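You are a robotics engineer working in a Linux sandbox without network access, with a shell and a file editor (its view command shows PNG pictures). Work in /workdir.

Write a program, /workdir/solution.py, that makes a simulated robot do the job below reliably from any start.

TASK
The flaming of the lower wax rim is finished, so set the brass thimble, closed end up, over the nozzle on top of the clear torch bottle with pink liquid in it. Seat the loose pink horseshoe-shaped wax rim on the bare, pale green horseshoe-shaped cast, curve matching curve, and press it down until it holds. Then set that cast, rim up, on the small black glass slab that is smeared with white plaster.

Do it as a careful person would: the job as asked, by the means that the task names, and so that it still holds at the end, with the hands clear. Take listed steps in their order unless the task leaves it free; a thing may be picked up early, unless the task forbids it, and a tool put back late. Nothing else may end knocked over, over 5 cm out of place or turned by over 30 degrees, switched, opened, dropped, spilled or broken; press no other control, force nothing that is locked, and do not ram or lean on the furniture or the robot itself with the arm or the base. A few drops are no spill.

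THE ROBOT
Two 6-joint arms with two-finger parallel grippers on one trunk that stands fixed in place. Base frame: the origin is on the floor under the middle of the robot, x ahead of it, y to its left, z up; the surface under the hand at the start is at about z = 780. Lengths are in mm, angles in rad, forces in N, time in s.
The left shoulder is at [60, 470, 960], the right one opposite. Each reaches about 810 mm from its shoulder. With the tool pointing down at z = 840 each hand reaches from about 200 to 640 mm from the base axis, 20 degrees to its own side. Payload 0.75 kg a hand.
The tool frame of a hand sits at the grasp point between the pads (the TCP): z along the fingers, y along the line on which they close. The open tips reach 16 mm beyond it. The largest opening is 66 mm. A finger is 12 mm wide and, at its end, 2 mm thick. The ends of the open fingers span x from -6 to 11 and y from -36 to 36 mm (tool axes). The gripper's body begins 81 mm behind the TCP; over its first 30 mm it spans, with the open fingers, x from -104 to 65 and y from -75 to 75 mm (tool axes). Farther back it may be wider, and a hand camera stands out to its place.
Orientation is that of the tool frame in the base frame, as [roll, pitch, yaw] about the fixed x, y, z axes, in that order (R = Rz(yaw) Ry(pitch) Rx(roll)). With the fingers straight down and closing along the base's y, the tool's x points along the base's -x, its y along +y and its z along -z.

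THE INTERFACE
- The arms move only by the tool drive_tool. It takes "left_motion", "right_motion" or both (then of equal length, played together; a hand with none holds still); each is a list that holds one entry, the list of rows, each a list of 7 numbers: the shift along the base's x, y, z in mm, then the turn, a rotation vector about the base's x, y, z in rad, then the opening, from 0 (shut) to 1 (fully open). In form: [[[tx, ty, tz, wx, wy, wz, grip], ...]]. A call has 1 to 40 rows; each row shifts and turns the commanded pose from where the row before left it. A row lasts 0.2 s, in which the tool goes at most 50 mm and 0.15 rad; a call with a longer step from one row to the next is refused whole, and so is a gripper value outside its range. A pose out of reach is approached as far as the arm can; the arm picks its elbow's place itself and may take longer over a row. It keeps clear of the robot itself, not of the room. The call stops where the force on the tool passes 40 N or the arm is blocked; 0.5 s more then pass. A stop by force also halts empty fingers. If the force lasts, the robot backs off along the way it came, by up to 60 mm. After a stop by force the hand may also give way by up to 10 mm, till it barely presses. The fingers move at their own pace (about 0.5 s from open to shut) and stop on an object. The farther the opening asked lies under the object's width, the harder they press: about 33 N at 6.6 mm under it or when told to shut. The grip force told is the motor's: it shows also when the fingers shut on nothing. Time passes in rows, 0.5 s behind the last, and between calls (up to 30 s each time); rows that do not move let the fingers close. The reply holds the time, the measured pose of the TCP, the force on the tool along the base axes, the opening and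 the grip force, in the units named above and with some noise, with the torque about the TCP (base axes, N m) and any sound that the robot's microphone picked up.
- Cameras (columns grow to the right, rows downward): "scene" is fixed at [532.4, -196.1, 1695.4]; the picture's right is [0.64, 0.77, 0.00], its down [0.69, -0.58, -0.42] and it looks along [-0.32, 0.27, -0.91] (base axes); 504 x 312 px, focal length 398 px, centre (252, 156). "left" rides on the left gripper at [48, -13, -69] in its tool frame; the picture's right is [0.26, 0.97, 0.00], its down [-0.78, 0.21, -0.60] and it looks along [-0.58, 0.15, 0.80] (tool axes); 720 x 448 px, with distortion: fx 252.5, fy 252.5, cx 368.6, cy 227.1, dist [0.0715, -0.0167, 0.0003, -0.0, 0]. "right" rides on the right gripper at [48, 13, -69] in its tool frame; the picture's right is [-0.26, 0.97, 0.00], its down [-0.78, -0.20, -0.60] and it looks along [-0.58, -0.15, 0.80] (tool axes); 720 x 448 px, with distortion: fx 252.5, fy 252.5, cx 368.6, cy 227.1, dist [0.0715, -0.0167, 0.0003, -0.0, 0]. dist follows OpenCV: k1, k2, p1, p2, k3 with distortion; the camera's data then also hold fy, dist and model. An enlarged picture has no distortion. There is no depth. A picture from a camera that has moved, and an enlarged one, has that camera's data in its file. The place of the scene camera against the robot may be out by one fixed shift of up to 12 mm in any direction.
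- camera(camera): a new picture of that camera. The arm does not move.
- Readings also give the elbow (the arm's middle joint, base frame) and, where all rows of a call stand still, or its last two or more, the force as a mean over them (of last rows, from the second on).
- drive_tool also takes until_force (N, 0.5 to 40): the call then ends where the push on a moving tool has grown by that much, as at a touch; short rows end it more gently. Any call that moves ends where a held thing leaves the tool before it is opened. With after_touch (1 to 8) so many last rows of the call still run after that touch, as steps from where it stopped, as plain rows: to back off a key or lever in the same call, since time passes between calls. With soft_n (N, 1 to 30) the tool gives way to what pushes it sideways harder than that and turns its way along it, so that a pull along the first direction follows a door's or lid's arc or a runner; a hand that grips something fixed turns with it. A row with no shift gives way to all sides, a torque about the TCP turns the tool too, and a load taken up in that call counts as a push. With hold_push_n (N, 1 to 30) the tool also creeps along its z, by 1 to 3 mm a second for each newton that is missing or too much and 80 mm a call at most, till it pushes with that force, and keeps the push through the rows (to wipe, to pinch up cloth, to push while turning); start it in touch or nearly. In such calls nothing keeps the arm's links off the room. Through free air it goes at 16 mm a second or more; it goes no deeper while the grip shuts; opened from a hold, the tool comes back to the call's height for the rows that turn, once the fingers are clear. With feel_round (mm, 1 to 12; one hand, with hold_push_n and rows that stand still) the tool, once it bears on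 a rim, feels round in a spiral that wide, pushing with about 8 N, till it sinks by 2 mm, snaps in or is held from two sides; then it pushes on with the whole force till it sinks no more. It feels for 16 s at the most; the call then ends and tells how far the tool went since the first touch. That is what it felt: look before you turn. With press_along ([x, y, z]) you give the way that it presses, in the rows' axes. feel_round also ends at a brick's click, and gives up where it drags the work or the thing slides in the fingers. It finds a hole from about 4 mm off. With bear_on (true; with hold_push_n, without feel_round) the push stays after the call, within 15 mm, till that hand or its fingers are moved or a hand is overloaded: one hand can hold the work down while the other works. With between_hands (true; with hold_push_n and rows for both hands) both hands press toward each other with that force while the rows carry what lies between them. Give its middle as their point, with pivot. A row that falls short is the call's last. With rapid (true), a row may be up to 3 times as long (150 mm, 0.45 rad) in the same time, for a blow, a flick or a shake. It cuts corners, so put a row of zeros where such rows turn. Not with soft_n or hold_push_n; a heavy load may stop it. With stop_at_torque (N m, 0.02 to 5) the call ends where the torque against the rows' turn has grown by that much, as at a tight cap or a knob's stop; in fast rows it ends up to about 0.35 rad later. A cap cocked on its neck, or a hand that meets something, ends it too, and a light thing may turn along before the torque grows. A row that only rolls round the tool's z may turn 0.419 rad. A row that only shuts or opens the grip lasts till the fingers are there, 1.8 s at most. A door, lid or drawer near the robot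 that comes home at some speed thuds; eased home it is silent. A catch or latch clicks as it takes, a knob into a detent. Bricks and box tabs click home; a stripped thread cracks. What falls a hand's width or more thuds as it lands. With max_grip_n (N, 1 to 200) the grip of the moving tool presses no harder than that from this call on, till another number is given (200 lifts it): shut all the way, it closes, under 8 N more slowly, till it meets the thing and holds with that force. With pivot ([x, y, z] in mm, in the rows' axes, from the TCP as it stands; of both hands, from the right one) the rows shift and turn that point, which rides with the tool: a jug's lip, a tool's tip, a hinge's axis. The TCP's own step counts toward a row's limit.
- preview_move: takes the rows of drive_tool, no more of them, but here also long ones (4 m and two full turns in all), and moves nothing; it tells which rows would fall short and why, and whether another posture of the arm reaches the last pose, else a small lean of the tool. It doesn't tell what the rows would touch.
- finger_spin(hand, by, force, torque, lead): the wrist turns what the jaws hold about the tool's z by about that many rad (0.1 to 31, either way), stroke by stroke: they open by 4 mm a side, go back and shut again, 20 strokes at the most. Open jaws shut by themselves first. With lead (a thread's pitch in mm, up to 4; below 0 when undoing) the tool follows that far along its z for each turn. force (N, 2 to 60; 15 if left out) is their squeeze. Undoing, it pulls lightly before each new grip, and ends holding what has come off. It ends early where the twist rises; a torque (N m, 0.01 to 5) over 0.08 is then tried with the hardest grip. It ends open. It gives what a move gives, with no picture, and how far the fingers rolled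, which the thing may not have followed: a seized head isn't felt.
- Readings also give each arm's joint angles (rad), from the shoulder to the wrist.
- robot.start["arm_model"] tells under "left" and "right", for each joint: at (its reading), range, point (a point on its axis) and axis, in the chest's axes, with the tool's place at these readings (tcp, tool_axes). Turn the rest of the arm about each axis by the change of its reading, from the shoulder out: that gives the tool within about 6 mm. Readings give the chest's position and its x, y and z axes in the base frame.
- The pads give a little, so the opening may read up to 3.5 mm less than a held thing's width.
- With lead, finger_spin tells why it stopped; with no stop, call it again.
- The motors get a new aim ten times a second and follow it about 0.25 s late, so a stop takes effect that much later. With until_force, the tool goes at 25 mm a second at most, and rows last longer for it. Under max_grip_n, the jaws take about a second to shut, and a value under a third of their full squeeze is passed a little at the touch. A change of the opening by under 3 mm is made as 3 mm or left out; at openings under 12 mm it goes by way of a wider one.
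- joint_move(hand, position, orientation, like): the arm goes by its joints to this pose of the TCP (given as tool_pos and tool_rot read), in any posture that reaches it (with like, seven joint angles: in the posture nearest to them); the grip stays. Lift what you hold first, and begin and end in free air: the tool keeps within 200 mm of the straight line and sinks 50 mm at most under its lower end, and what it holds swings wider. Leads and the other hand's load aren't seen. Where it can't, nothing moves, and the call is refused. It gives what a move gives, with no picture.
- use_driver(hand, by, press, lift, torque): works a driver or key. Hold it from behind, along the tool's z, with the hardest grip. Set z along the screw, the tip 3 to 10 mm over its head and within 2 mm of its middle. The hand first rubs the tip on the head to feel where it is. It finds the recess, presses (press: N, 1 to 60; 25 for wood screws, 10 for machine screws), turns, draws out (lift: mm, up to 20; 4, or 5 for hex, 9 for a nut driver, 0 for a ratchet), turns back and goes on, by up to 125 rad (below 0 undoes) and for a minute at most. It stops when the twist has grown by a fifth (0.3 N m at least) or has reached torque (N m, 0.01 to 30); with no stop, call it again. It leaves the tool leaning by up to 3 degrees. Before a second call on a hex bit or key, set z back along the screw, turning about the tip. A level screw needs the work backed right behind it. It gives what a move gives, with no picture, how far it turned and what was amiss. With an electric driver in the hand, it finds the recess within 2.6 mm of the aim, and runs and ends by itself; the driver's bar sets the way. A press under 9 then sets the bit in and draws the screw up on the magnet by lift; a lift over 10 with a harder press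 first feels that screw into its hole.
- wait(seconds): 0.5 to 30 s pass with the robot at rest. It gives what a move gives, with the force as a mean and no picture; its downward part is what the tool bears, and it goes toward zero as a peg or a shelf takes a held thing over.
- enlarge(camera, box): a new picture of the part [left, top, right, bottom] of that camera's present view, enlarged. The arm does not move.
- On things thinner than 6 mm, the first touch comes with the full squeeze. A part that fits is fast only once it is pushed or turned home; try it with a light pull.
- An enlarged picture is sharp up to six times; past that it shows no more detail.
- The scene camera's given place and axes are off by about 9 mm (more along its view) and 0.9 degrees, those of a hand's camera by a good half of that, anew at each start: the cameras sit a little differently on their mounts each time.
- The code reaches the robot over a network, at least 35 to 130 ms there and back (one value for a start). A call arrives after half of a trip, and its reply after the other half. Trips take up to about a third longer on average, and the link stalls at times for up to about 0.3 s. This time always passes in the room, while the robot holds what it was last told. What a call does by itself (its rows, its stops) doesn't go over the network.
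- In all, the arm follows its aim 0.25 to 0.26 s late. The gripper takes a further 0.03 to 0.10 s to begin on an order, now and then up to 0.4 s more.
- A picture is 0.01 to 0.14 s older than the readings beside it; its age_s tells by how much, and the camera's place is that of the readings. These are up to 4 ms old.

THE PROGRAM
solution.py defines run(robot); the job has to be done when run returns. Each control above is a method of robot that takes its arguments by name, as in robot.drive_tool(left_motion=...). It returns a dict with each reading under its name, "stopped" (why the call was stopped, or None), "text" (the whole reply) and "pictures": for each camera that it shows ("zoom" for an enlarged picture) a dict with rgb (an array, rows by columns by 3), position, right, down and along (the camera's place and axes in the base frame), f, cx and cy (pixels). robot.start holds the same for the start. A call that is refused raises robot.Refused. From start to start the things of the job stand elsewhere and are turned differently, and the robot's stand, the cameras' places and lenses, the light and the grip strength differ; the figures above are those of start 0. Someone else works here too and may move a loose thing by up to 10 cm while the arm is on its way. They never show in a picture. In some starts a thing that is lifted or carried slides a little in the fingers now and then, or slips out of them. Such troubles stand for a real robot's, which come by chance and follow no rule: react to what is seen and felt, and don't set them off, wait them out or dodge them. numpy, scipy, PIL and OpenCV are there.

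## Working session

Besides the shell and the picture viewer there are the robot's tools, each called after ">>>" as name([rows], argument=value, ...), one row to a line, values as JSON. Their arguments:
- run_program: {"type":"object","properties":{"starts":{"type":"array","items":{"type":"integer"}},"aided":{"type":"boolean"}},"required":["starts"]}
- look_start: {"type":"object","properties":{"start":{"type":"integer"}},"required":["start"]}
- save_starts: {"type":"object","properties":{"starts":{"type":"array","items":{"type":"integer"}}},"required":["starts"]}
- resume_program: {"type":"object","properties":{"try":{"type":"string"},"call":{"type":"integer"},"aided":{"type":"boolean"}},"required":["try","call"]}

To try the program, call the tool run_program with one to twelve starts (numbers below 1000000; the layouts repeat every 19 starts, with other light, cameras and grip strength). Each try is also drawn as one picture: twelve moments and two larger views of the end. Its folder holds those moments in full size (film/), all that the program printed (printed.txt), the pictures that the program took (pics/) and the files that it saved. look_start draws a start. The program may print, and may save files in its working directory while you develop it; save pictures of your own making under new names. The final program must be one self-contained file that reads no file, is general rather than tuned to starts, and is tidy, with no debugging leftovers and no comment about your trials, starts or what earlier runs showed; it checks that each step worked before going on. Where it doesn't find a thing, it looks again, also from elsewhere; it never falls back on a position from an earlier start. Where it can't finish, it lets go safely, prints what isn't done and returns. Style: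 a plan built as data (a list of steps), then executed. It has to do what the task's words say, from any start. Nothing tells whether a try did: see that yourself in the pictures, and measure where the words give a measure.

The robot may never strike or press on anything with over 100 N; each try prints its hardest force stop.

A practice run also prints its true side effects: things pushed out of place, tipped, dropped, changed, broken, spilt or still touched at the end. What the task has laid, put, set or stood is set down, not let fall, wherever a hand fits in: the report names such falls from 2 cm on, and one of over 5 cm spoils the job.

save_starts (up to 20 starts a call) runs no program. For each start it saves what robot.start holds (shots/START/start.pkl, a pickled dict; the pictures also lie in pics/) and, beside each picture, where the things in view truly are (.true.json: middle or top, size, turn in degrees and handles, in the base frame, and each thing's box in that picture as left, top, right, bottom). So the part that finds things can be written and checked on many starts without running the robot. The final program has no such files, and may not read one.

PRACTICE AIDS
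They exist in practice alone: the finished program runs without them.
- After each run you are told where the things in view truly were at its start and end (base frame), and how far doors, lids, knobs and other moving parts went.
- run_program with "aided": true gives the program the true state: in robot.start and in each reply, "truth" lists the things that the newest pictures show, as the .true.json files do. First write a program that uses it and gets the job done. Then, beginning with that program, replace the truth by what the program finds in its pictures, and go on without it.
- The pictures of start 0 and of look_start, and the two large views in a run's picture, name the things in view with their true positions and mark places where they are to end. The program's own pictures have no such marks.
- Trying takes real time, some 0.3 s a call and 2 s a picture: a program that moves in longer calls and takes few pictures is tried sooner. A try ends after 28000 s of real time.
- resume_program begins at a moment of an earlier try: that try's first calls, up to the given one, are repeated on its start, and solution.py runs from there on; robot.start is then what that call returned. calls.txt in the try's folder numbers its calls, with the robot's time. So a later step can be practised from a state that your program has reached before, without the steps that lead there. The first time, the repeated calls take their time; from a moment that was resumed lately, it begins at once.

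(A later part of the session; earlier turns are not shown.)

```bash
cd /workdir && sed -n 1420,1730p solution.py
```

```text
        self.align(hand, lambda: backed(thing.pose @ grasp, 32.0), [thing], 3.0)
        self.align(hand, lambda: thing.pose @ grasp, [thing], 2.0)
        hand.shut(grip.width, grip.force)
        self.offers, held = 0, hand.holding()
        if held or not giver:
            play = difference(inverse(hand.pose) @ thing.pose @ grasp) * [1, 0, 1, 0, 1, 0]
            thing.assume(hand.pose @ small(play) @ inverse(grasp), hand, grip.play)
        if not held:
            raise Trouble(f"the fingers missed the {thing.name}")
        if giver:
            giver.release()

    def hold_out(self, step):
        """Holds the thing out for the other hand; gives the step with those holds that are left free."""
        thing, offer = self.things[step.thing], Step("hold out", step.thing, "bench", step.spare_grips,
                                                     seats=step.seats_aloft)
        self.fetch(offer)
        hand, grasp = thing.bearer, inverse(thing.place.pose)
        _, seat = self.best_seat(self.room(hand), offer, grasp)
        if seat is None:
            raise Trouble(f"the {hand.side} hand cannot hold the {thing.name} out")
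        self.go_alone(hand, self.things["bench"].pose @ seat @ grasp)
        self.look(hand, thing)
        free = [[hold for hold in grip.holds if math.dist(hold[0], apply(grasp, PINCH)) > 30] for grip in step.grips]
        return step._replace(grips=[grip._replace(holds=holds) for grip, holds in zip(step.grips, free)])

    def set_down(self, hand, step, seat):
        thing, target = self.things[step.thing], self.things[step.target]

        def goal(height):
            return raised(target.pose @ seat @ inverse(thing.place.pose), height)

        self.come_to_view(hand, goal(step.heights[0] + 12), target)
        self.look(hand, thing, target)
        for height in step.heights:
            self.align(hand, lambda: goal(height), [thing, target], 1.5)
        self.offers += 1
        hand.lower(goal(0))
        self.look(hand, thing, target)
        if step.target != "bench" and not self.seated(step):
            hand.glide(raised(hand.pose, step.heights[0]))
            raise Trouble(f"the {thing.name} did not come to rest on the {target.name}")

    def pull_test(self, step):
        """Whether the target comes along when the held thing is lifted; if so, they count as a whole from now on."""
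        thing, target, whole = (self.things[name] for name in (step.thing, step.target, step.whole))
        hand, lying = thing.bearer, (target.bearer, target.place, target.play)
        height = TABLE + step.seats[0][2, 3] + 18.0 - thing.pose[2, 3]
        if height > 5:
            hand.glide(raised(hand.pose, height))
        target.assume(thing.pose @ inverse(step.seats[0]), thing, JOINED)
        shot = self.cameras[hand].close_up([thing, target], 16.0)
        self.bench.spot(shot, thing)
        if not (hand.holding() and self.bench.spot(shot, target, least=self.bench.GOOD, may_have_moved=False)):
            target.bearer, target.place, target.play = lying
            return False
        whole.assume(target.pose, hand, GRIPPED)
        self.bench.forget(thing)
        self.done.add(step.words)
        return True

    def fasten(self, hand, step):
        """Presses the held thing home, tries the joint and lets the whole stand."""
        thing, target, whole = (self.things[name] for name in (step.thing, step.target, step.whole))
        hand.press(thing.pose[:3, 3], PRESS_FORCES)
        self.look(hand, thing, target)
        down = hand.pose
        if not self.pull_test(step):
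            self.ear.last = None if hand.holding() else self.ear.last
            raise Trouble(f"the {thing.name} does not hold on the {target.name}")
        hand.lower(down)
        whole.assume(standing(whole.pose))
        hand.release()
        self.look(hand, whole)

    def let_go(self, hand, step):
        """Opens the hand, draws it back and looks whether the thing stays in its seat."""
        thing, target = self.things[step.thing], self.things[step.target]
        thing.assume(thing.pose, target, SET_DOWN)
        hand.release()
        seen = self.look(hand, target, thing)
        if step.target != "bench" and not (thing in seen and self.seated(step)):
            raise Trouble(f"the {thing.name} is not well seated on the {target.name}")

    def fetch(self, step):
        """Takes the thing in the grasp that suits the step, unless it turns out to be in its seat already."""
        thing = self.things[step.thing]
        hand, grip, grasp = self.best_grasp(self.hold_out(step) if step.seats_aloft else step)
        if hand is None and step.spare_grips:
            self.set_aside(step)
            hand, grip, grasp = self.best_grasp(step)
        if hand is None:
            self.bench.forget(thing)
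            raise Trouble(f"no hand can take the {thing.name} to the {step.target}", PATIENCE // 6)
        self.come_to_view(hand, backed(thing.pose @ grasp, 70.0), thing)
        if thing in self.look(hand, thing, *self.supports(thing)) and self.seated(step) and not step.whole:
            return
        self.take(hand, thing, grip, grasp)
        if not self.seated(step):
            hand.glide(raised(hand.pose, 25.0))
            self.look(hand, thing)

    def deliver(self, hand, step):
        """Brings the held thing to the easiest seat, or sets it aside if the grasp will not do."""
        thing, target = self.things[step.thing], self.things[step.target]
        _, seat = self.best_seat(self.room(hand, [target]), step, inverse(thing.place.pose))
        if step.spare_grips and (seat is None or self.offers >= OFFERS):
            self.set_aside(step)
            raise Trouble(f"the {thing.name} has to be taken anew")
        if seat is None:
            raise Trouble(f"the {hand.side} hand cannot set the {thing.name} down")
        self.set_down(hand, step, seat)

    def carry_out(self, step):
        """Does what is left to do of a step."""
        thing = self.things[step.thing]
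        if step.whole and thing.bearer in self.hands and self.pull_test(step):
            return
        self.find_both(step)
        for remedy in step.remedies:
            if self.things[remedy.thing].place:
                self.carry_out(self.on_free_bench(remedy))
                self.bench.forget(self.things[remedy.thing])
                raise Trouble(f"the {thing.name} had tumbled")
        if thing.bearer not in self.hands:
            self.fetch(step)
        if thing.bearer in self.hands:
            hand = thing.bearer
            if not self.seated(step):
                self.deliver(hand, step)
            if step.whole:
                self.fasten(hand, step)
            else:
                self.let_go(hand, step)

    # ---- seeing the job through

    def notice_losses(self):
        """Opens a hand that has lost its hold and lifts it clear."""
        for hand in self.hands:
            if hand.grip == 0 and not hand.holding():
                self.bench.forget(hand)
                hand.open()
                self.rise(hand, hand.pose[2, 3] + 45)

    def come_apart(self, step):
        """Whether a whole has popped apart or is to be seen no more; if so, its parts count singly again."""
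        thing, target, whole = (self.things[name] for name in (step.thing, step.target, step.whole))
        if self.ear.last != "pop" and (whole.place or self.locate([whole])):
            return False
        thing.play = target.play = FALLEN
        if whole.bearer in self.hands:
            thing.assume(whole.pose @ step.seats[0], whole.bearer, GRIPPED)
        self.bench.forget(whole)
        thing.hints = target.hints = whole.hints
        self.ear.last = None
        return True

    def advance(self, steps):
        """Does, in their order, the steps that are not done or have come undone, and draws the hands clear."""
        self.notice_losses()
        for number, step in enumerate(steps):
            if step.whole and step.words in self.done and self.come_apart(step):
                self.done -= {later.words for later in steps[number:]}
        if self.ear.last == "pop":
            self.ear.last = None
        for step in steps:
            if step.words not in self.done:
                self.carry_out(step)
                self.done.add(step.words)
        for hand in self.hands:
            self.park(hand)

    def review(self, steps):
        """Strikes off again each step whose thing the scene camera does not show where it was set."""
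        for step in (each for each in steps if not each.whole):
            thing = self.things[step.thing]
            if not self.bench.spot(self.cameras[None].close_up([thing], 20.0), thing):
                self.bench.forget(thing)
            if not (thing.place and self.seated(step)):
                self.done.remove(step.words)

    def wind_up(self, steps):
        """Sets down what a hand still holds and draws the hands clear."""
        self.notice_losses()
        for step in [each for step in steps for each in (step, *step.remedies)]:
            if self.things[step.thing].bearer in self.hands:
                self.set_aside(step)
        for hand in self.hands:
            self.park(hand)

    def persist(self, action, argument):
        """Repeats an action that runs into trouble; tells whether it came off in the end."""
        patience = PATIENCE
        while patience > 0:
            try:
                action(argument)
                return True
            except (Trouble, self.robot.Refused) as trouble:
                print(trouble)
                patience -= trouble.weight if isinstance(trouble, Trouble) else 1
        return False


# ------------------------------------------------------------------ the job

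def seats_on_slab():
    """For each turn that has one, the best place at which the cast stands well inside the slab and off the lump."""
    (low, high), seats = (LUMP.min((0, 1))[:2], LUMP.max((0, 1))[:2]), []
    places = np.mgrid[-32:0:2, -18:12:2].reshape(2, -1).T
    for yaw in ALL_ROUND:
        points = apply(upright(0, 0, 0, yaw), all_points(CAST))
        spread = points[:, :2] + places[:, None]
        edge = (SLAB_SIZE[:2] / 2 - np.abs(spread[:, points[:, 2] < 1])).min((1, 2))
        gap = np.linalg.norm(spread - np.clip(spread, low, high), axis=2).min(1)
        margins = np.minimum(edge, gap)
        if margins.max() > 4.5:
            seats.append(upright(*places[margins.argmax()], SLAB_SIZE[2], yaw))
    return seats


SIDES = (math.pi / 2, -math.pi / 2)
RIM_SEAT = frame((-0.2, -3.5, 14.2))
RIM_UPTURNED = raised(DOWNWARD, 20.6)
ON_ITS_SIDE = Cup(frame((-17.0, 0, 14.45), turn([0, math.pi / 2, 0])), "toppled thimble", math.pi)
ON_ITS_HEAD = Cup(frame((0, 0, 34.0), turn([0, math.pi, 0])), "thimble", 0.0)
MODELS = {"thimble": THIMBLE, "torch": TORCH, "rim": RIM, "cast": CAST, "slab": SLAB}
LATER_MODELS = {"cast with the rim": joined(RIM, RIM_SEAT, CAST), "upturned rim": moved(RIM, RIM_UPTURNED),
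                "toppled thimble": tumbled(THIMBLE, ON_ITS_SIDE, level=14.0, turn_step=15),
                "upturned thimble": tumbled(THIMBLE, ON_ITS_HEAD)}


def thimble_grips():
    """Leaning so that the camera sees its side; as a spare, with less opening and leaning either way."""
    grip = Grip([(UP * 15, heading) for heading in ALL_ROUND], (0.1, 0.0, 0.25, 0.4, 0.55, 0.7), FULL_OPENING, 29.0, 26)
    return [grip], [grip._replace(leans=(0.0, 0.3, 0.6, -0.3, -0.6), opening=46.0, drawback=2.0)]


def tipping(words, thing, height, half_length):
    """The step that takes the tumbled thimble aslant and tips it so far that it settles on its next face."""
    ways, short = [(UP * height, heading) for heading in (0.0, math.pi)], 0.25
    from_above = Grip(ways, (0.0, 0.3, -0.3, 0.6), 50.0, 29.0, 26)
    aslant = [from_above._replace(holds=ways[:1], leans=(-0.6, -0.52, -0.68)),
              from_above._replace(holds=ways[1:], leans=(0.72, 0.62, 0.82))]
    middle = UP * (half_length * math.cos(short) + height * math.sin(short))
    tipped = frame(middle, turn([0, short - math.pi / 2, 0])) @ frame(UP * -height)
    seats = [each @ tipped for each in ANY_TURN]
    return Step(words, thing, "bench", aslant, [from_above], seats, spare_seats=ANY_TURN[2::4])


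def arm_holds(seat, station, outward, height):
    """Holds on either arm of a rim in this seat: those that face its ends, and those that face its bend."""
    wall = apply(seat, horseshoe(RIM_CURVE, (-station, station), [(outward, height), (outward + 1, height)]))
    return [[(middle, angle_about(UP, np.eye(3)[0], outer - middle) + side * np.sign(middle[0]))
             for middle, outer in wall] for side in SIDES]


def rim_grips(seat):
    """Across both arms of a rim that lies in this seat; as a spare, by one arm or the bend. Softly, as wax cracks.

    The pads cover its widest place, since its taper would push it out of them. Fingers that lean far hold it
    higher up, so that the corners of their tips stay off its sloping foot.
    """
    low, high = ([(apply(seat, point), side) for side in SIDES] for point in ((0, 18, 14.8), (0, 15, 17)))
    facing_ends, facing_bend = arm_holds(seat, 0.85, -0.5, 14.8)
    in_bend = [(apply(seat, (0, -15, 14.8)), heading) for heading in (0.0, math.pi)]
    return ([Grip(low, (0.2, 0.05, -0.1, -0.25, -0.4, 0.32), FULL_OPENING, 52.0, 13),
             Grip(high, (0.45, 0.58, 0.7), FULL_OPENING, 52.0, 13, 0.3)],
            [Grip(facing_ends, (0.0, 0.15, 0.3, 0.45, 0.58, -0.2, -0.4, -0.6), 32.0, 12.0, 11, 2.0),
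             Grip(facing_bend, (0.0, -0.15, -0.3, 0.2, 0.4, 0.6, 0.75), 32.0, 12.0, 11, 2.0),
             Grip(in_bend, (0.0, 0.2, 0.4, 0.6, -0.2, -0.4), 36.0, 15.0, 11, 3.0)])


def turning_over():
    """The step in which one hand holds the upturned rim out on edge, and the other takes it by its top.

    The first hand reaches well past the rim's flaring foot, on which it would have no grip.
    """
    past_foot, by_top = (sum(arm_holds(np.eye(4), *place), []) for place in ((0.75, 0.0, 9.0), (0.8, -1.0, 6.0)))
    giver = Grip(past_foot, (0.0, 0.2, -0.2, 0.4, -0.4), 34.0, 12.0, 11, play=TWISTED)
    taker = Grip(by_top, math.pi + np.array([0.0, 0.25, -0.25]), 34.0, 12.0, 11)
    aloft = [frame((WELL_INSIDE + 40, 0, 300), turn([side, 0, 0])) @ each for side in SIDES for each in ANY_TURN[::4]]
    return Step("turn the rim over", "upturned rim", "bench", [taker], [giver],
                [each @ RIM_UPTURNED for each in ANY_TURN], seats_aloft=aloft)


def plan():
    return [
        Step("set the thimble over the torch's nozzle", "thimble", "torch", *thimble_grips(),
             [upright(0, 0, 128.5, yaw) for yaw in ALL_ROUND], (39, 20), (6.0, 0.11),
             remedies=[tipping("lay the thimble on its side", "upturned thimble", 17.0, 14.45),
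                       tipping("stand the thimble up", "toppled thimble", 14.45, 17.0)]),
        Step("seat the rim on the cast and press it until it holds", "rim", "cast", *rim_grips(np.eye(4)),
             [RIM_SEAT], (22, 10), (5.0, 0.065), whole="cast with the rim", remedies=[turning_over()]),
        Step("set the cast on the slab", "cast with the rim", "slab", *rim_grips(RIM_SEAT),
             seats_on_slab(), (22, 12), (7.0, 0.11)),
    ]


def run(robot):
    steps, worker = plan(), Worker(robot, {**MODELS, **LATER_MODELS})
    worker.persist(worker.look_round, MODELS)
    if worker.persist(worker.advance, steps):
        worker.review(steps)
        if worker.persist(worker.advance, steps):
            return
    worker.persist(worker.wind_up, steps)
    for step in steps:
        if step.words not in worker.done:
            print("Not done:", step.words)
```

View /workdir/runs/062_start379/film.png

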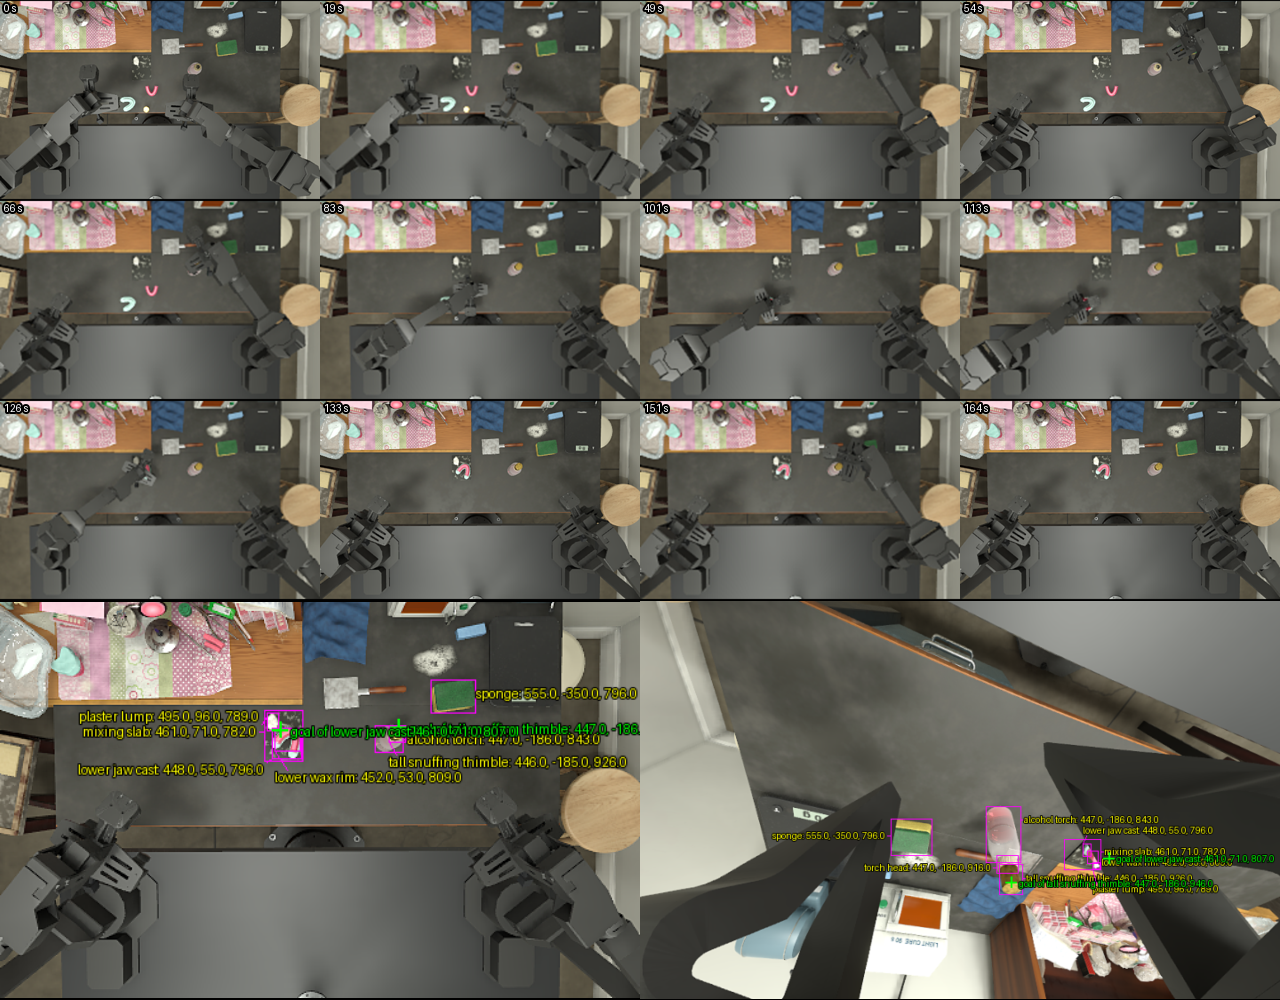

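View /workdir/runs/062_start373/film.png

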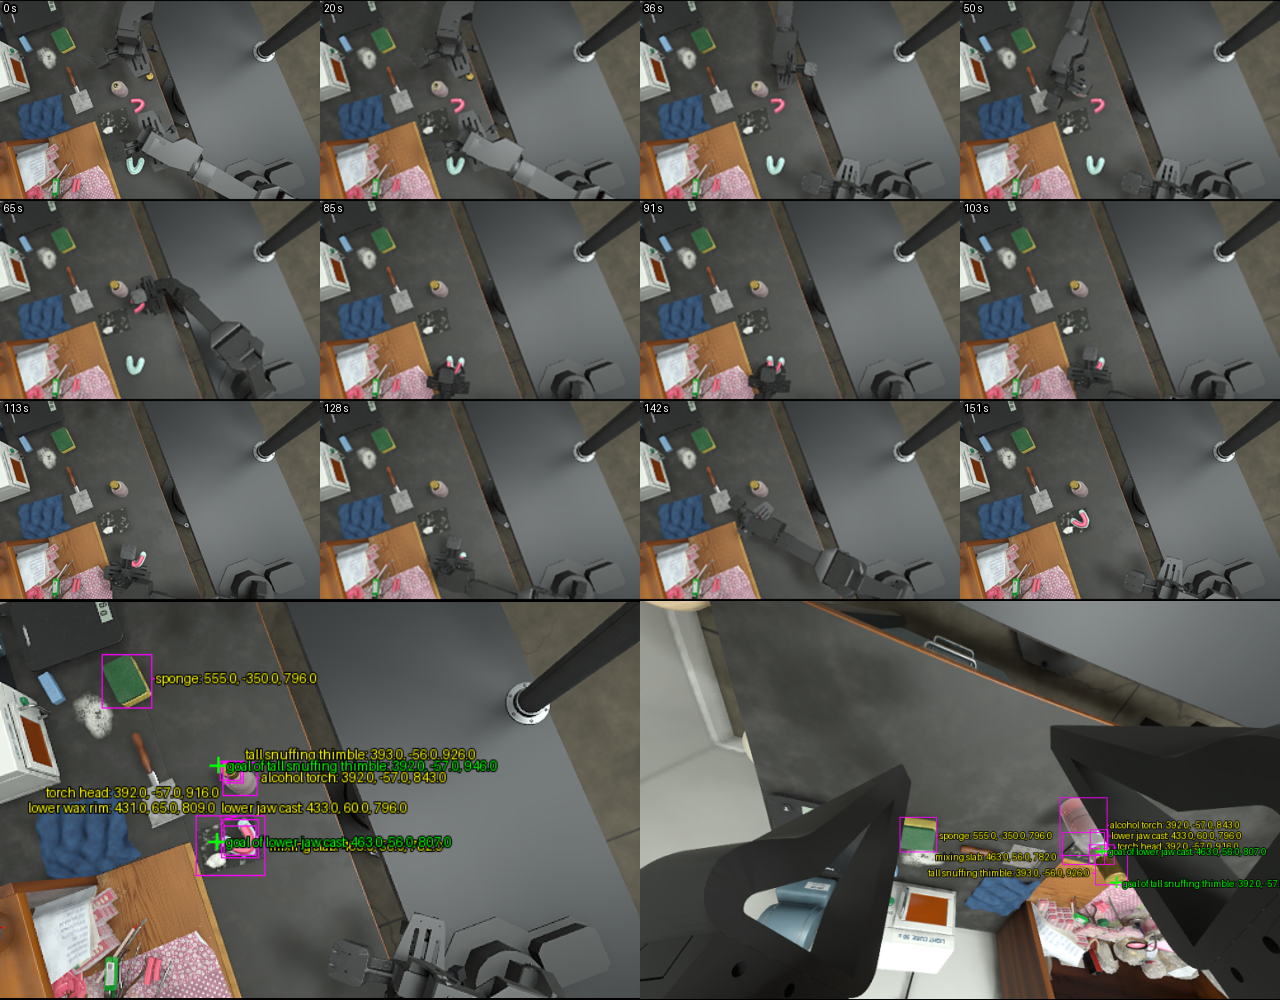

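```bash
cd /workdir && grep -n camera runs/062_start373/calls.txt runs/062_start379/calls.txt; ls runs/062_start373/pics | tr '\n' ' '; echo; ls runs/062_start379/pics | tr '\n' ' '; cat dev/sheet.py | head -30
```

```text
runs/062_start373/calls.txt:68:68 113.1 s camera
runs/062_start373/calls.txt:69:69 113.2 s camera
runs/062_start373/calls.txt:70:70 113.4 s camera
runs/062_start379/calls.txt:22:22 51.5 s camera
runs/062_start379/calls.txt:23:23 51.5 s camera
runs/062_start379/calls.txt:24:24 51.6 s camera
runs/062_start379/calls.txt:28:28 54.3 s camera
runs/062_start379/calls.txt:29:29 54.3 s camera
runs/062_start379/calls.txt:30:30 54.4 s camera
runs/062_start379/calls.txt:102:102 133.0 s camera
runs/062_start379/calls.txt:103:103 133.1 s camera
runs/062_start379/calls.txt:104:104 133.2 s camera
runs/062_start379/calls.txt:106:106 140.6 s camera
runs/062_start379/calls.txt:107:107 140.6 s camera
runs/062_start379/calls.txt:108:108 140.7 s camera
000_left.json 000_left.png 000_right.json 000_right.png 000_scene.json 000_scene.png 001_zoom.json 001_zoom.png 002_zoom.json 002_zoom.png 003_zoom.json 003_zoom.png 005_zoom.json 005_zoom.png 006_zoom.json 006_zoom.png 011_zoom.json 011_zoom.png 013_zoom.json 013_zoom.png 015_zoom.json 015_zoom.png 019_zoom.json 019_zoom.png 022_zoom.json 022_zoom.png 024_zoom.json 024_zoom.png 026_zoom.json 026_zoom.png 030_zoom.json 030_zoom.png 033_zoom.json 033_zoom.png 037_zoom.json 037_zoom.png 040_zoom.json 040_zoom.png 042_zoom.json 042_zoom.png 045_zoom.json 045_zoom.png 049_zoom.json 049_zoom.png 051_zoom.json 051_zoom.png 054_zoom.json 054_zoom.png 057_zoom.json 057_zoom.png 060_zoom.json 060_zoom.png 062_zoom.json 062_zoom.png 068_zoom.json 068_zoom.png 070_zoom.json 070_zoom.png 073_zoom.json 073_zoom.png 075_zoom.json 075_zoom.png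 082_left.json 082_left.png 083_right.json 083_right.png 084_scene.json 084_scene.png 085_zoom.json 085_zoom.png 088_zoom.json 088_zoom.png 090_zoom.json 090_zoom.png 092_zoom.json 092_zoom.png 096_zoom.json 096_zoom.png 098_zoom.json 098_zoom.png 101_zoom.json 101_zoom.png 103_zoom.json 103_zoom.png 105_zoom.json 105_zoom.png 107_zoom.json 107_zoom.png 110_zoom.json 110_zoom.png 114_zoom.json 114_zoom.png 117_zoom.json 117_zoom.png 118_zoom.json 118_zoom.png 
000_left.json 000_left.png 000_right.json 000_right.png 000_scene.json 000_scene.png 001_zoom.json 001_zoom.png 002_zoom.json 002_zoom.png 003_zoom.json 003_zoom.png 005_zoom.json 005_zoom.png 006_zoom.json 006_zoom.png 012_zoom.json 012_zoom.png 014_zoom.json 014_zoom.png 016_zoom.json 016_zoom.png 019_zoom.json 019_zoom.png 022_zoom.json 022_zoom.png 026_zoom.json 026_zoom.png 027_left.json 027_left.png 028_right.json 028_right.png 029_scene.json 029_scene.png 030_zoom.json 030_zoom.png 032_zoom.json 032_zoom.png 033_left.json 033_left.png 034_right.json 034_right.png 035_scene.json 035_scene.png 036_zoom.json 036_zoom.png 038_zoom.json 038_zoom.png 040_zoom.json 040_zoom.png 043_zoom.json 043_zoom.png 046_zoom.json 046_zoom.png 050_zoom.json 050_zoom.png 054_zoom.json 054_zoom.png 056_zoom.json 056_zoom.png 058_zoom.json 058_zoom.png 062_zoom.json 062_zoom.png 065_zoom.json 065_zoom.png 067_zoom.json 067_zoom.png 069_zoom.json 069_zoom.png 071_zoom.json 071_zoom.png 075_zoom.json 075_zoom.png 077_zoom.json 077_zoom.png 079_zoom.json 079_zoom.png 085_zoom.json 085_zoom.png 088_zoom.json 088_zoom.png 090_zoom.json 090_zoom.png 092_zoom.json 092_zoom.png 094_zoom.json 094_zoom.png 098_zoom.json 098_zoom.png 100_zoom.json 100_zoom.png 103_zoom.json 103_zoom.png 105_zoom.json 105_zoom.png 107_zoom.json 107_zoom.png 110_zoom.json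 110_zoom.png 114_zoom.json 114_zoom.png 117_zoom.json 117_zoom.png 118_zoom.json 118_zoom.png 119_left.json 119_left.png 120_right.json 120_right.png 121_scene.json 121_scene.png 122_zoom.json 122_zoom.png 123_left.json 123_left.png 125_right.json 125_right.png 126_scene.json 126_scene.png 127_zoom.json 127_zoom.png 129_zoom.json 129_zoom.png 132_zoom.json 132_zoom.png 136_zoom.json 136_zoom.png import cv2, numpy as np
ims=[cv2.imread(f'shots/{i}/pics/000_scene.png') for i in range(19)]
for i,m in enumerate(ims): cv2.putText(m,str(i),(5,25),0,0.8,(0,255,255),2)
ims.append(ims[0]*0)
for k in range(2):
    sub=ims[k*12:(k+1)*12]
    while len(sub)%3: sub.append(ims[0]*0)
    cv2.imwrite(f'dev/sheet{k}.png',np.vstack([np.hstack(sub[r:r+3]) for r in range(0,len(sub),3)]))
```

```bash
cd /workdir && python3 - <<'E'
import cv2,numpy as np
L=[('062_start379',n) for n in ('026_zoom','030_zoom','032_zoom','036_zoom','038_zoom','040_zoom','117_zoom','129_zoom')]+[('062_start373',n) for n in ('073_zoom','075_zoom','082_left','085_zoom')]
ims=[]
for d,n in L:
    i=cv2.imread(f'runs/{d}/pics/{n}.png'); s=min(380/i.shape[1],300/i.shape[0]); i=cv2.resize(i,None,fx=s,fy=s,interpolation=cv2.INTER_AREA)
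    o=np.zeros((300,380,3),'u1'); o[:i.shape[0],:i.shape[1]]=i; cv2.putText(o,d[-3:]+' '+n,(5,22),0,0.7,(0,255,255),2); ims.append(o)
cv2.imwrite('/tmp/b.png',np.vstack([np.hstack(ims[k:k+4]) for k in range(0,len(ims),4)]))
E
```

```text
(no output)
```

View /tmp/b.png

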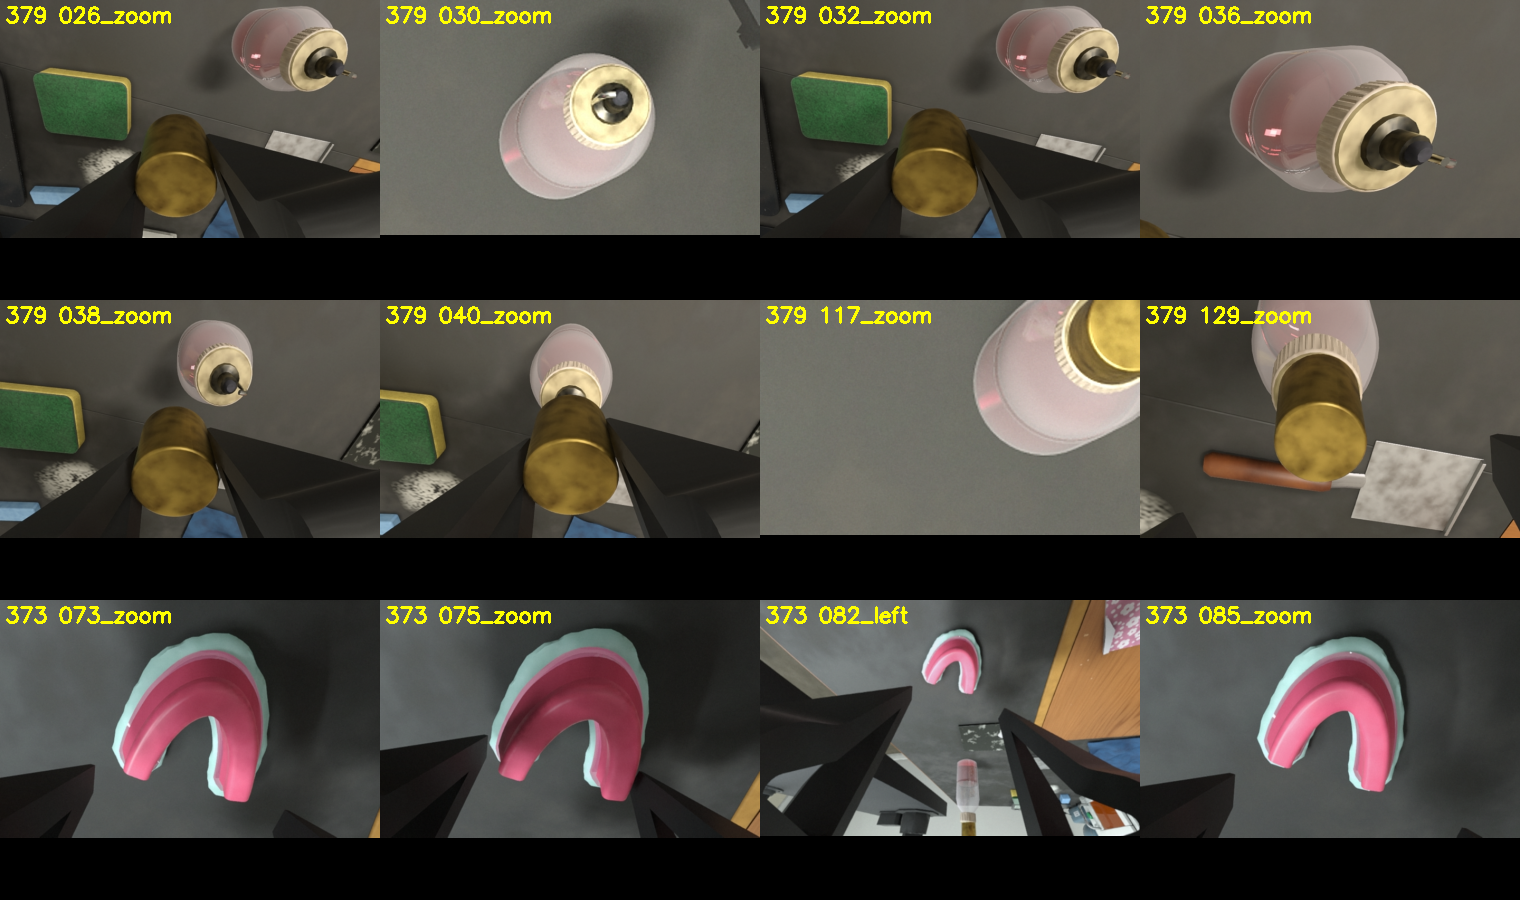

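```bash
cd /workdir && cat dev/replay.py; cat dev/mk.sh; cat dev/final.py; ls src; sed -n 1,60p dev/hook.py
```

```text
from lib import *
import lib
from t_det import draw,NAMES
VERB=False
def LOG(*a):
    if VERB: print(*[round(float(x),2) if isinstance(x,(float,np.floating)) else x for x in a])
lib.LOG=LOG
class Fake:
    def __init__(s,start): s.start=start
def replay(run,ims=None,quiet=False):
    L=load(run); rb=Fake(L[0]['rep'])
    hands={s:Hand(rb,s) for s in ('left','right')}; bodies={s:Body(h) for s,h in hands.items()}
    cams={n:Camera(rb,n,bodies.get(n)) for n in ('scene','left','right')}
    things={v[0]:Thing(k,v[1]) for k,v in NAMES.items()}; B=Bench(list(things.values()))
    rec=[]
    add=B.survey.add
    cur={}
    def add2(c,t,f): add(c,t,f); rec.append((cur['shot'],cur.get('thing'),t,f,cur.get('hidden'),cur.get('truth')))
    B.survey.add=add2
    hid=B.hidden
    def hid2(*a): cur['hidden']=hid(*a); return cur['hidden']
    B.hidden=hid2
    truth={t['name']:t for t in rb.start['truth']}
    shots={n:c.shot(rb.start['pictures'][n]) for n,c in cams.items()}
    for s in hands: cur.update(shot=shots[s],thing=None,hidden=None); B.calibrate(shots[s])
    for tn,t in things.items():
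        finds=sorted([(B.scan(sh,t),sh) for sh in shots.values()],key=lambda a:-a[0].merit)
        cur.update(shot=finds[0][1],thing=t,truth=truth.get(tn))
        if not B.accept(finds[0][1],t,finds[0][0]): print('NOT FOUND',t.name); continue
        for f,sh in finds[1:]:
            cur.update(shot=sh); B.spot(sh,t,45)
    def err(tn):
        P=things[tn].pose; T=truth[tn]
        return np.r_[P[:2,3]-T['centre'][:2],math.degrees(wrapped(yaw_of(P)-math.radians(T['yaw'])))*bool(things[tn].model.turn_step)].round(1)
    if not quiet: print(run,'survey',*[err(tn) for tn in things if things[tn].place])
    for e in L[1:]:
        for h in hands.values():
            if h.side+'_tool_rot' in e['rep']: h.read(e['rep'])
        for t in e['rep'].get('truth',[]): truth[t['name']]=t
        if e['f']=='camera': raw=e
        if e['f']=='enlarge' and e['tag'] in things:
            t=things[e['tag']]; cam=cams[e['k']['camera']]; d=e['rep']['pictures']['zoom']; sh=cam.shot(d)
            cur.update(shot=sh,thing=t,truth=truth[e['tag']]); before=t.pose; old=t.place; ok=B.spot(sh,t)
            if not ok:
                w=cam.shot(raw['rep']['pictures'][cam.name]); cur.update(shot=w); ok2=B.accept(w,t,B.scan(w,t)); cur.update(shot=sh); ok=B.spot(sh,t); print('   rescan',t.name,ok2,ok)
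            f=rec[-1][3]; tool=follow_chain(cam.body.chain())[0]
            if not quiet: print(f'  {t.name:8s} ok {ok} new {old is not t.place} ag {f.agreement:.2f} len {f.length:.0f} err',err(e['tag']),'stance',difference(cam.body.stance.pose)*[1,1,1,57,57,57],'tool err',np.r_[tool[:3,3]-cam.body.hand.pose[:3,3],57.3*turn_vector(tool[:3,:3]@cam.body.hand.pose[:3,:3].T)].round(1))
            if ims is not None:
                im=d['rgb'].copy(); draw(im,sh.picture,cur['hidden'],t.model,f.pose,(0,0,255) if ok else (255,0,0)); ims.setdefault(t.name,[]).append(im)
    if not quiet:
        for s in hands: print('  ',s,'b',bodies[s].errors.angles*1000,'mount',cams[s].mount.miss()*[1,1,1,57,57,57],'fingers',cams[s].fingers.miss()*[1,1,1,57,57,57])
    return B,rec,cams
if __name__=='__main__':
    ims={}
    for s in sys.argv[1:]: replay(f'008_start{s}',ims)
    sheet(sum([v[:4] for v in ims.values()],[]),4,(480,300))
cd /workdir; cat src/[a-y]*.py $1 dev/hook.py > solution.py; python3 -m py_compile solution.py
import glob,re,ast,collections
s=''.join(open(f).read() for f in sorted(glob.glob('/workdir/src/[a-y]*.py')))
s=''.join(l for l in s.splitlines(True) if not re.match(r' *LOG\(',l))
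assert 'LOG' not in s
open('/workdir/solution.py','w').write(s)
t=ast.parse(s); used=collections.Counter()
for n in ast.walk(t):
    if isinstance(n,ast.Name) and isinstance(n.ctx,ast.Load): used[n.id]+=1
    if isinstance(n,ast.Attribute) and isinstance(n.ctx,ast.Load): used[n.attr]+=1
for n in ast.walk(t):
    if isinstance(n,(ast.FunctionDef,ast.ClassDef)) and not used[n.name] and not n.name.startswith('__'): print('unused def',n.name)
    if isinstance(n,ast.Name) and isinstance(n.ctx,ast.Store) and not used[n.id] and n.id!='_': print('unused name',n.id,n.lineno)
    if isinstance(n,ast.Attribute) and isinstance(n.ctx,ast.Store) and not used[n.attr]: print('unused attr',n.attr,n.lineno)
    if isinstance(n,ast.FunctionDef):
        ld={m.id for m in ast.walk(n) if isinstance(m,ast.Name) and isinstance(m.ctx,ast.Load)}
        for v in {m.id for m in ast.walk(n) if isinstance(m,ast.Name) and isinstance(m.ctx,ast.Store)}|{a.arg for a in n.args.args}:
            if v not in ld and v not in('_','self'): print('unused local',v,'in',n.name)
print(len(s.splitlines()),'lines, longest',max(map(len,s.splitlines())))
a_head.py
b_arm.py
d_vision.py
e_models.py
f_survey.py
g_hand.py
h_bench.py
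i_room.py
j_worker.py
k_plan.py


import pickle, time, os
np.set_printoptions(precision=1, suppress=True, linewidth=220)
DEV = dict(truth={}, n=0, last={}, file=None, calls=0)
TN = {'upturned rim': 'lower wax rim', 'thimble': 'tall snuffing thimble', 'torch': 'alcohol torch', 'rim': 'lower wax rim', 'cast': 'lower jaw cast', 'slab': 'mixing slab', 'cast with the rim': 'lower jaw cast', 'toppled thimble': 'tall snuffing thimble', 'upturned thimble': 'tall snuffing thimble'}
def fmt(x):
    if isinstance(x, (float, np.floating)): return f'{x:.2f}'
    return str(x)
def LOG(*a):
    if DEV['file'] is None: DEV['file'] = open('dev.txt', 'w', buffering=1)
    if a[0] == 'examine':
        _, shot, hidden, thing, fit, contrast = a; DEV['last'][id(fit)] = (hidden, contrast, fit); return
    if a[0] in ('accept', 'reject'):
        thing, shot, find = a[1:4]; DEV['n'] += 1; txt = ''
        if find.fit is not None:
            hidden, contrast, _ = DEV['last'][id(find.fit)]; p = shot.picture
            im = np.clip(np.exp(np.moveaxis(p.colours, 0, 2)) * shot.camera.grey - 8, 0, 255).astype('u1')[..., ::-1].copy(); cov = hidden.copy()
            for part in thing.model.parts:
                X, n, l = part.solid.outline(p, find.fit.pose, cov)
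                if len(X):
                    for u in p.project(apply(find.fit.pose, X)): cv2.circle(im, tuple((u * 8).astype(int)), 9, (255, 0, 0) if a[0] == 'accept' else (0, 0, 255), -1, cv2.LINE_AA, 3)
            im[cv2.morphologyEx(hidden, cv2.MORPH_GRADIENT, np.ones((2, 2))) > 0] = (0, 200, 200)
            cv2.imwrite(f"v{DEV['n']:03d}_{thing.name}.jpg", im)
            txt = f'con {contrast:.2f} ag {find.fit.agreement:.2f} len {find.fit.length:.0f}'
        if a[0] == 'accept':
            P = thing.pose; T = DEV['truth'].get(TN[thing.name]); mid = {'upturned rim': 10.4, 'thimble': 17, 'torch': 63, 'rim': 10.4, 'cast': 10.5, 'slab': 2.5, 'cast with the rim': 10.5, 'toppled thimble': 14.45, 'upturned thimble': 17}[thing.name]
            txt += f" sur {fmt(a[4])} at {apply(P, UP * mid)} yaw {math.degrees(yaw_of(P)):.1f} tilt {math.degrees(tilt_of(P)):.1f}"
            if thing.bearer: txt += f" rel {difference(thing.place.pose @ (DOWNWARD if isinstance(thing.bearer, Hand) and 0 else np.eye(4)))[:3]} miss {thing.place.miss() * [1, 1, 1, 57, 57, 57]}"
            if T: txt += f" TRUE {T['centre']} {T.get('yaw')} {T.get('tilt')}"
        a = (a[0], f"v{DEV['n']:03d}", thing.name, shot.camera.name, f'merit {find.merit:.2f}', txt); DEV['last'] = dict(list(DEV['last'].items())[-30:])
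    print(f"[{DEV['calls']}]", *map(fmt, a), file=DEV['file'])
class Rec:
    def __init__(s, r):
        s.r = r; s.start = r.start; s.Refused = r.Refused; s.log = [dict(f='start', rep=s.pack(r.start), k={})]; s.note(r.start)
    def note(s, rep):
        for t in rep.get('truth', []): DEV['truth'][t['name']] = t
    def pack(s, rep):
        return {**rep, 'pictures': {c: {**p, 'rgb': cv2.imencode('.png', p['rgb'])[1]} for c, p in rep['pictures'].items()}}
    def __getattr__(s, n):
        def f(**k):
            rep = getattr(s.r, n)(**k); s.log.append(dict(f=n, k=k, rep=s.pack(rep))); s.note(rep); DEV['calls'] += 1
            if n == 'drive_tool':
                first = rep['text'].split('clock:')[0].strip(); extra = [l for l in rep['text'].split('\n') if 'sound' in l or 'heard' in l]
                if first or extra: LOG('TEXT', first, extra)
            return rep
        return f
    def save(s): pickle.dump(s.log, open('log.pkl', 'wb'))
plain_run = run
def run(robot):
    rb = Rec(robot)
    try: plain_run(rb)
    finally: rb.save()
```

```bash
cd /workdir && python3 - <<'E'
import cv2,numpy as np
L=[('062_start379',n) for n in ('000_scene','000_left','000_right','001_zoom','002_zoom','003_zoom','005_zoom','006_zoom','012_zoom','014_zoom','016_zoom','029_scene')]
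ims=[]
for d,n in L:
    i=cv2.imread(f'runs/{d}/pics/{n}.png'); s=min(380/i.shape[1],250/i.shape[0]); i=cv2.resize(i,None,fx=s,fy=s,interpolation=cv2.INTER_AREA)
    o=np.zeros((250,380,3),'u1'); o[:i.shape[0],:i.shape[1]]=i; cv2.putText(o,d[-3:]+' '+n,(5,22),0,0.7,(0,255,255),2); ims.append(o)
cv2.imwrite('/tmp/b.png',np.vstack([np.hstack(ims[k:k+4]) for k in range(0,len(ims),4)]))
E
```

```text
(no output)
```

View /tmp/b.png

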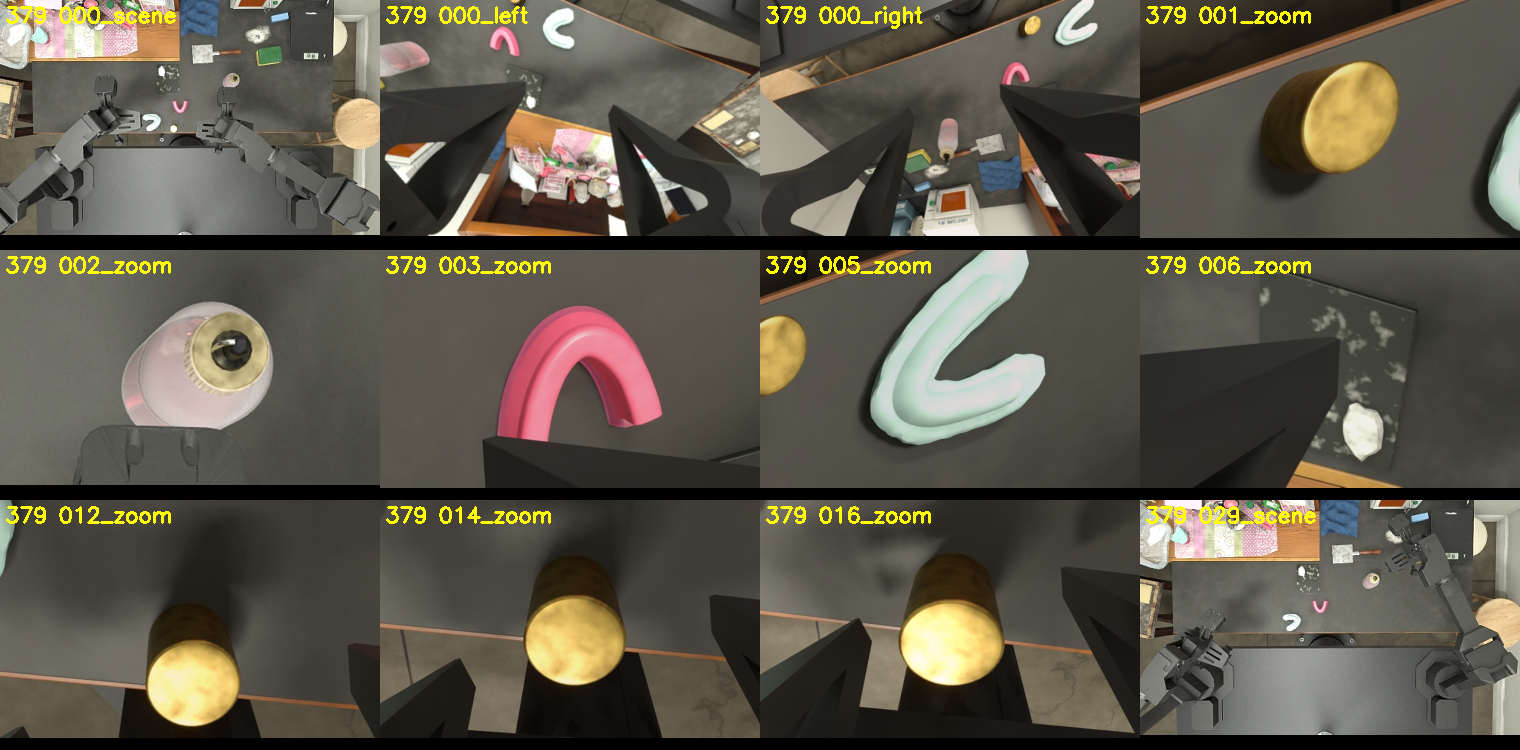

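```bash
cd /workdir && bash dev/mk.sh && wc -l solution.py
```

```text
1804 solution.py
```

>>> run_program(starts=[379], aided=true)

```text
start 379: the program ran to its end; ended at 127 s after 91 calls; force stops 0; side effects: none; picture: runs/063_start379/film.png
truly, at the start (base frame, mm): tall snuffing thimble middle [254.0, 46.0, 797.0], turned 32.0 degrees; torch head middle [447.0, -186.0, 916.0], turned 89.0 degrees; lower jaw cast middle [284.0, 136.0, 791.0], turned 18.0 degrees; mixing slab middle [461.0, 71.0, 782.0], turned 1.0 degrees; alcohol torch middle [447.0, -186.0, 843.0], turned 89.0 degrees; lower wax rim middle [344.0, 20.0, 790.0], turned -90.0 degrees; plaster lump middle [495.0, 96.0, 789.0], turned 4.0 degrees; hot rim plate middle [570.0, -134.0, 789.0], turned -87.0 degrees
truly, at the end (base frame, mm): tall snuffing thimble middle [446.0, -187.0, 926.0], turned -142.0 degrees; torch head middle [447.0, -186.0, 916.0], turned 89.0 degrees; lower jaw cast middle [449.0, 55.0, 796.0], turned 60.0 degrees; mixing slab middle [461.0, 71.0, 782.0], turned 1.0 degrees; alcohol torch middle [447.0, -186.0, 843.0], turned 89.0 degrees; sponge middle [555.0, -350.0, 796.0]; lower wax rim middle [453.0, 53.0, 809.0], turned 61.0 degrees; plaster lump middle [495.0, 96.0, 789.0], turned 4.0 degrees
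truly, parts that move: curing box door turns from 0 (shut) to 115 (open) degrees: 0 at the start, 0 to 0 on the way, 0 at the end; start button slides from 0 (shut) to 3 (open) mm: -0 at the start, -0 to -0 on the way, -0 at the end; tooth box lid turns from 0 (shut) to 170 (open) degrees: -0 at the start, -0 to -0 on the way, -0 at the end; tooth box lid turns from 0 (shut) to 170 (open) degrees: -0 at the start, -0 to -0 on the way, -0 at the end; tooth box lid turns from 0 (shut) to 170 (open) degrees: -0 at the start, -0 to -0 on the way, -0 at the end
```

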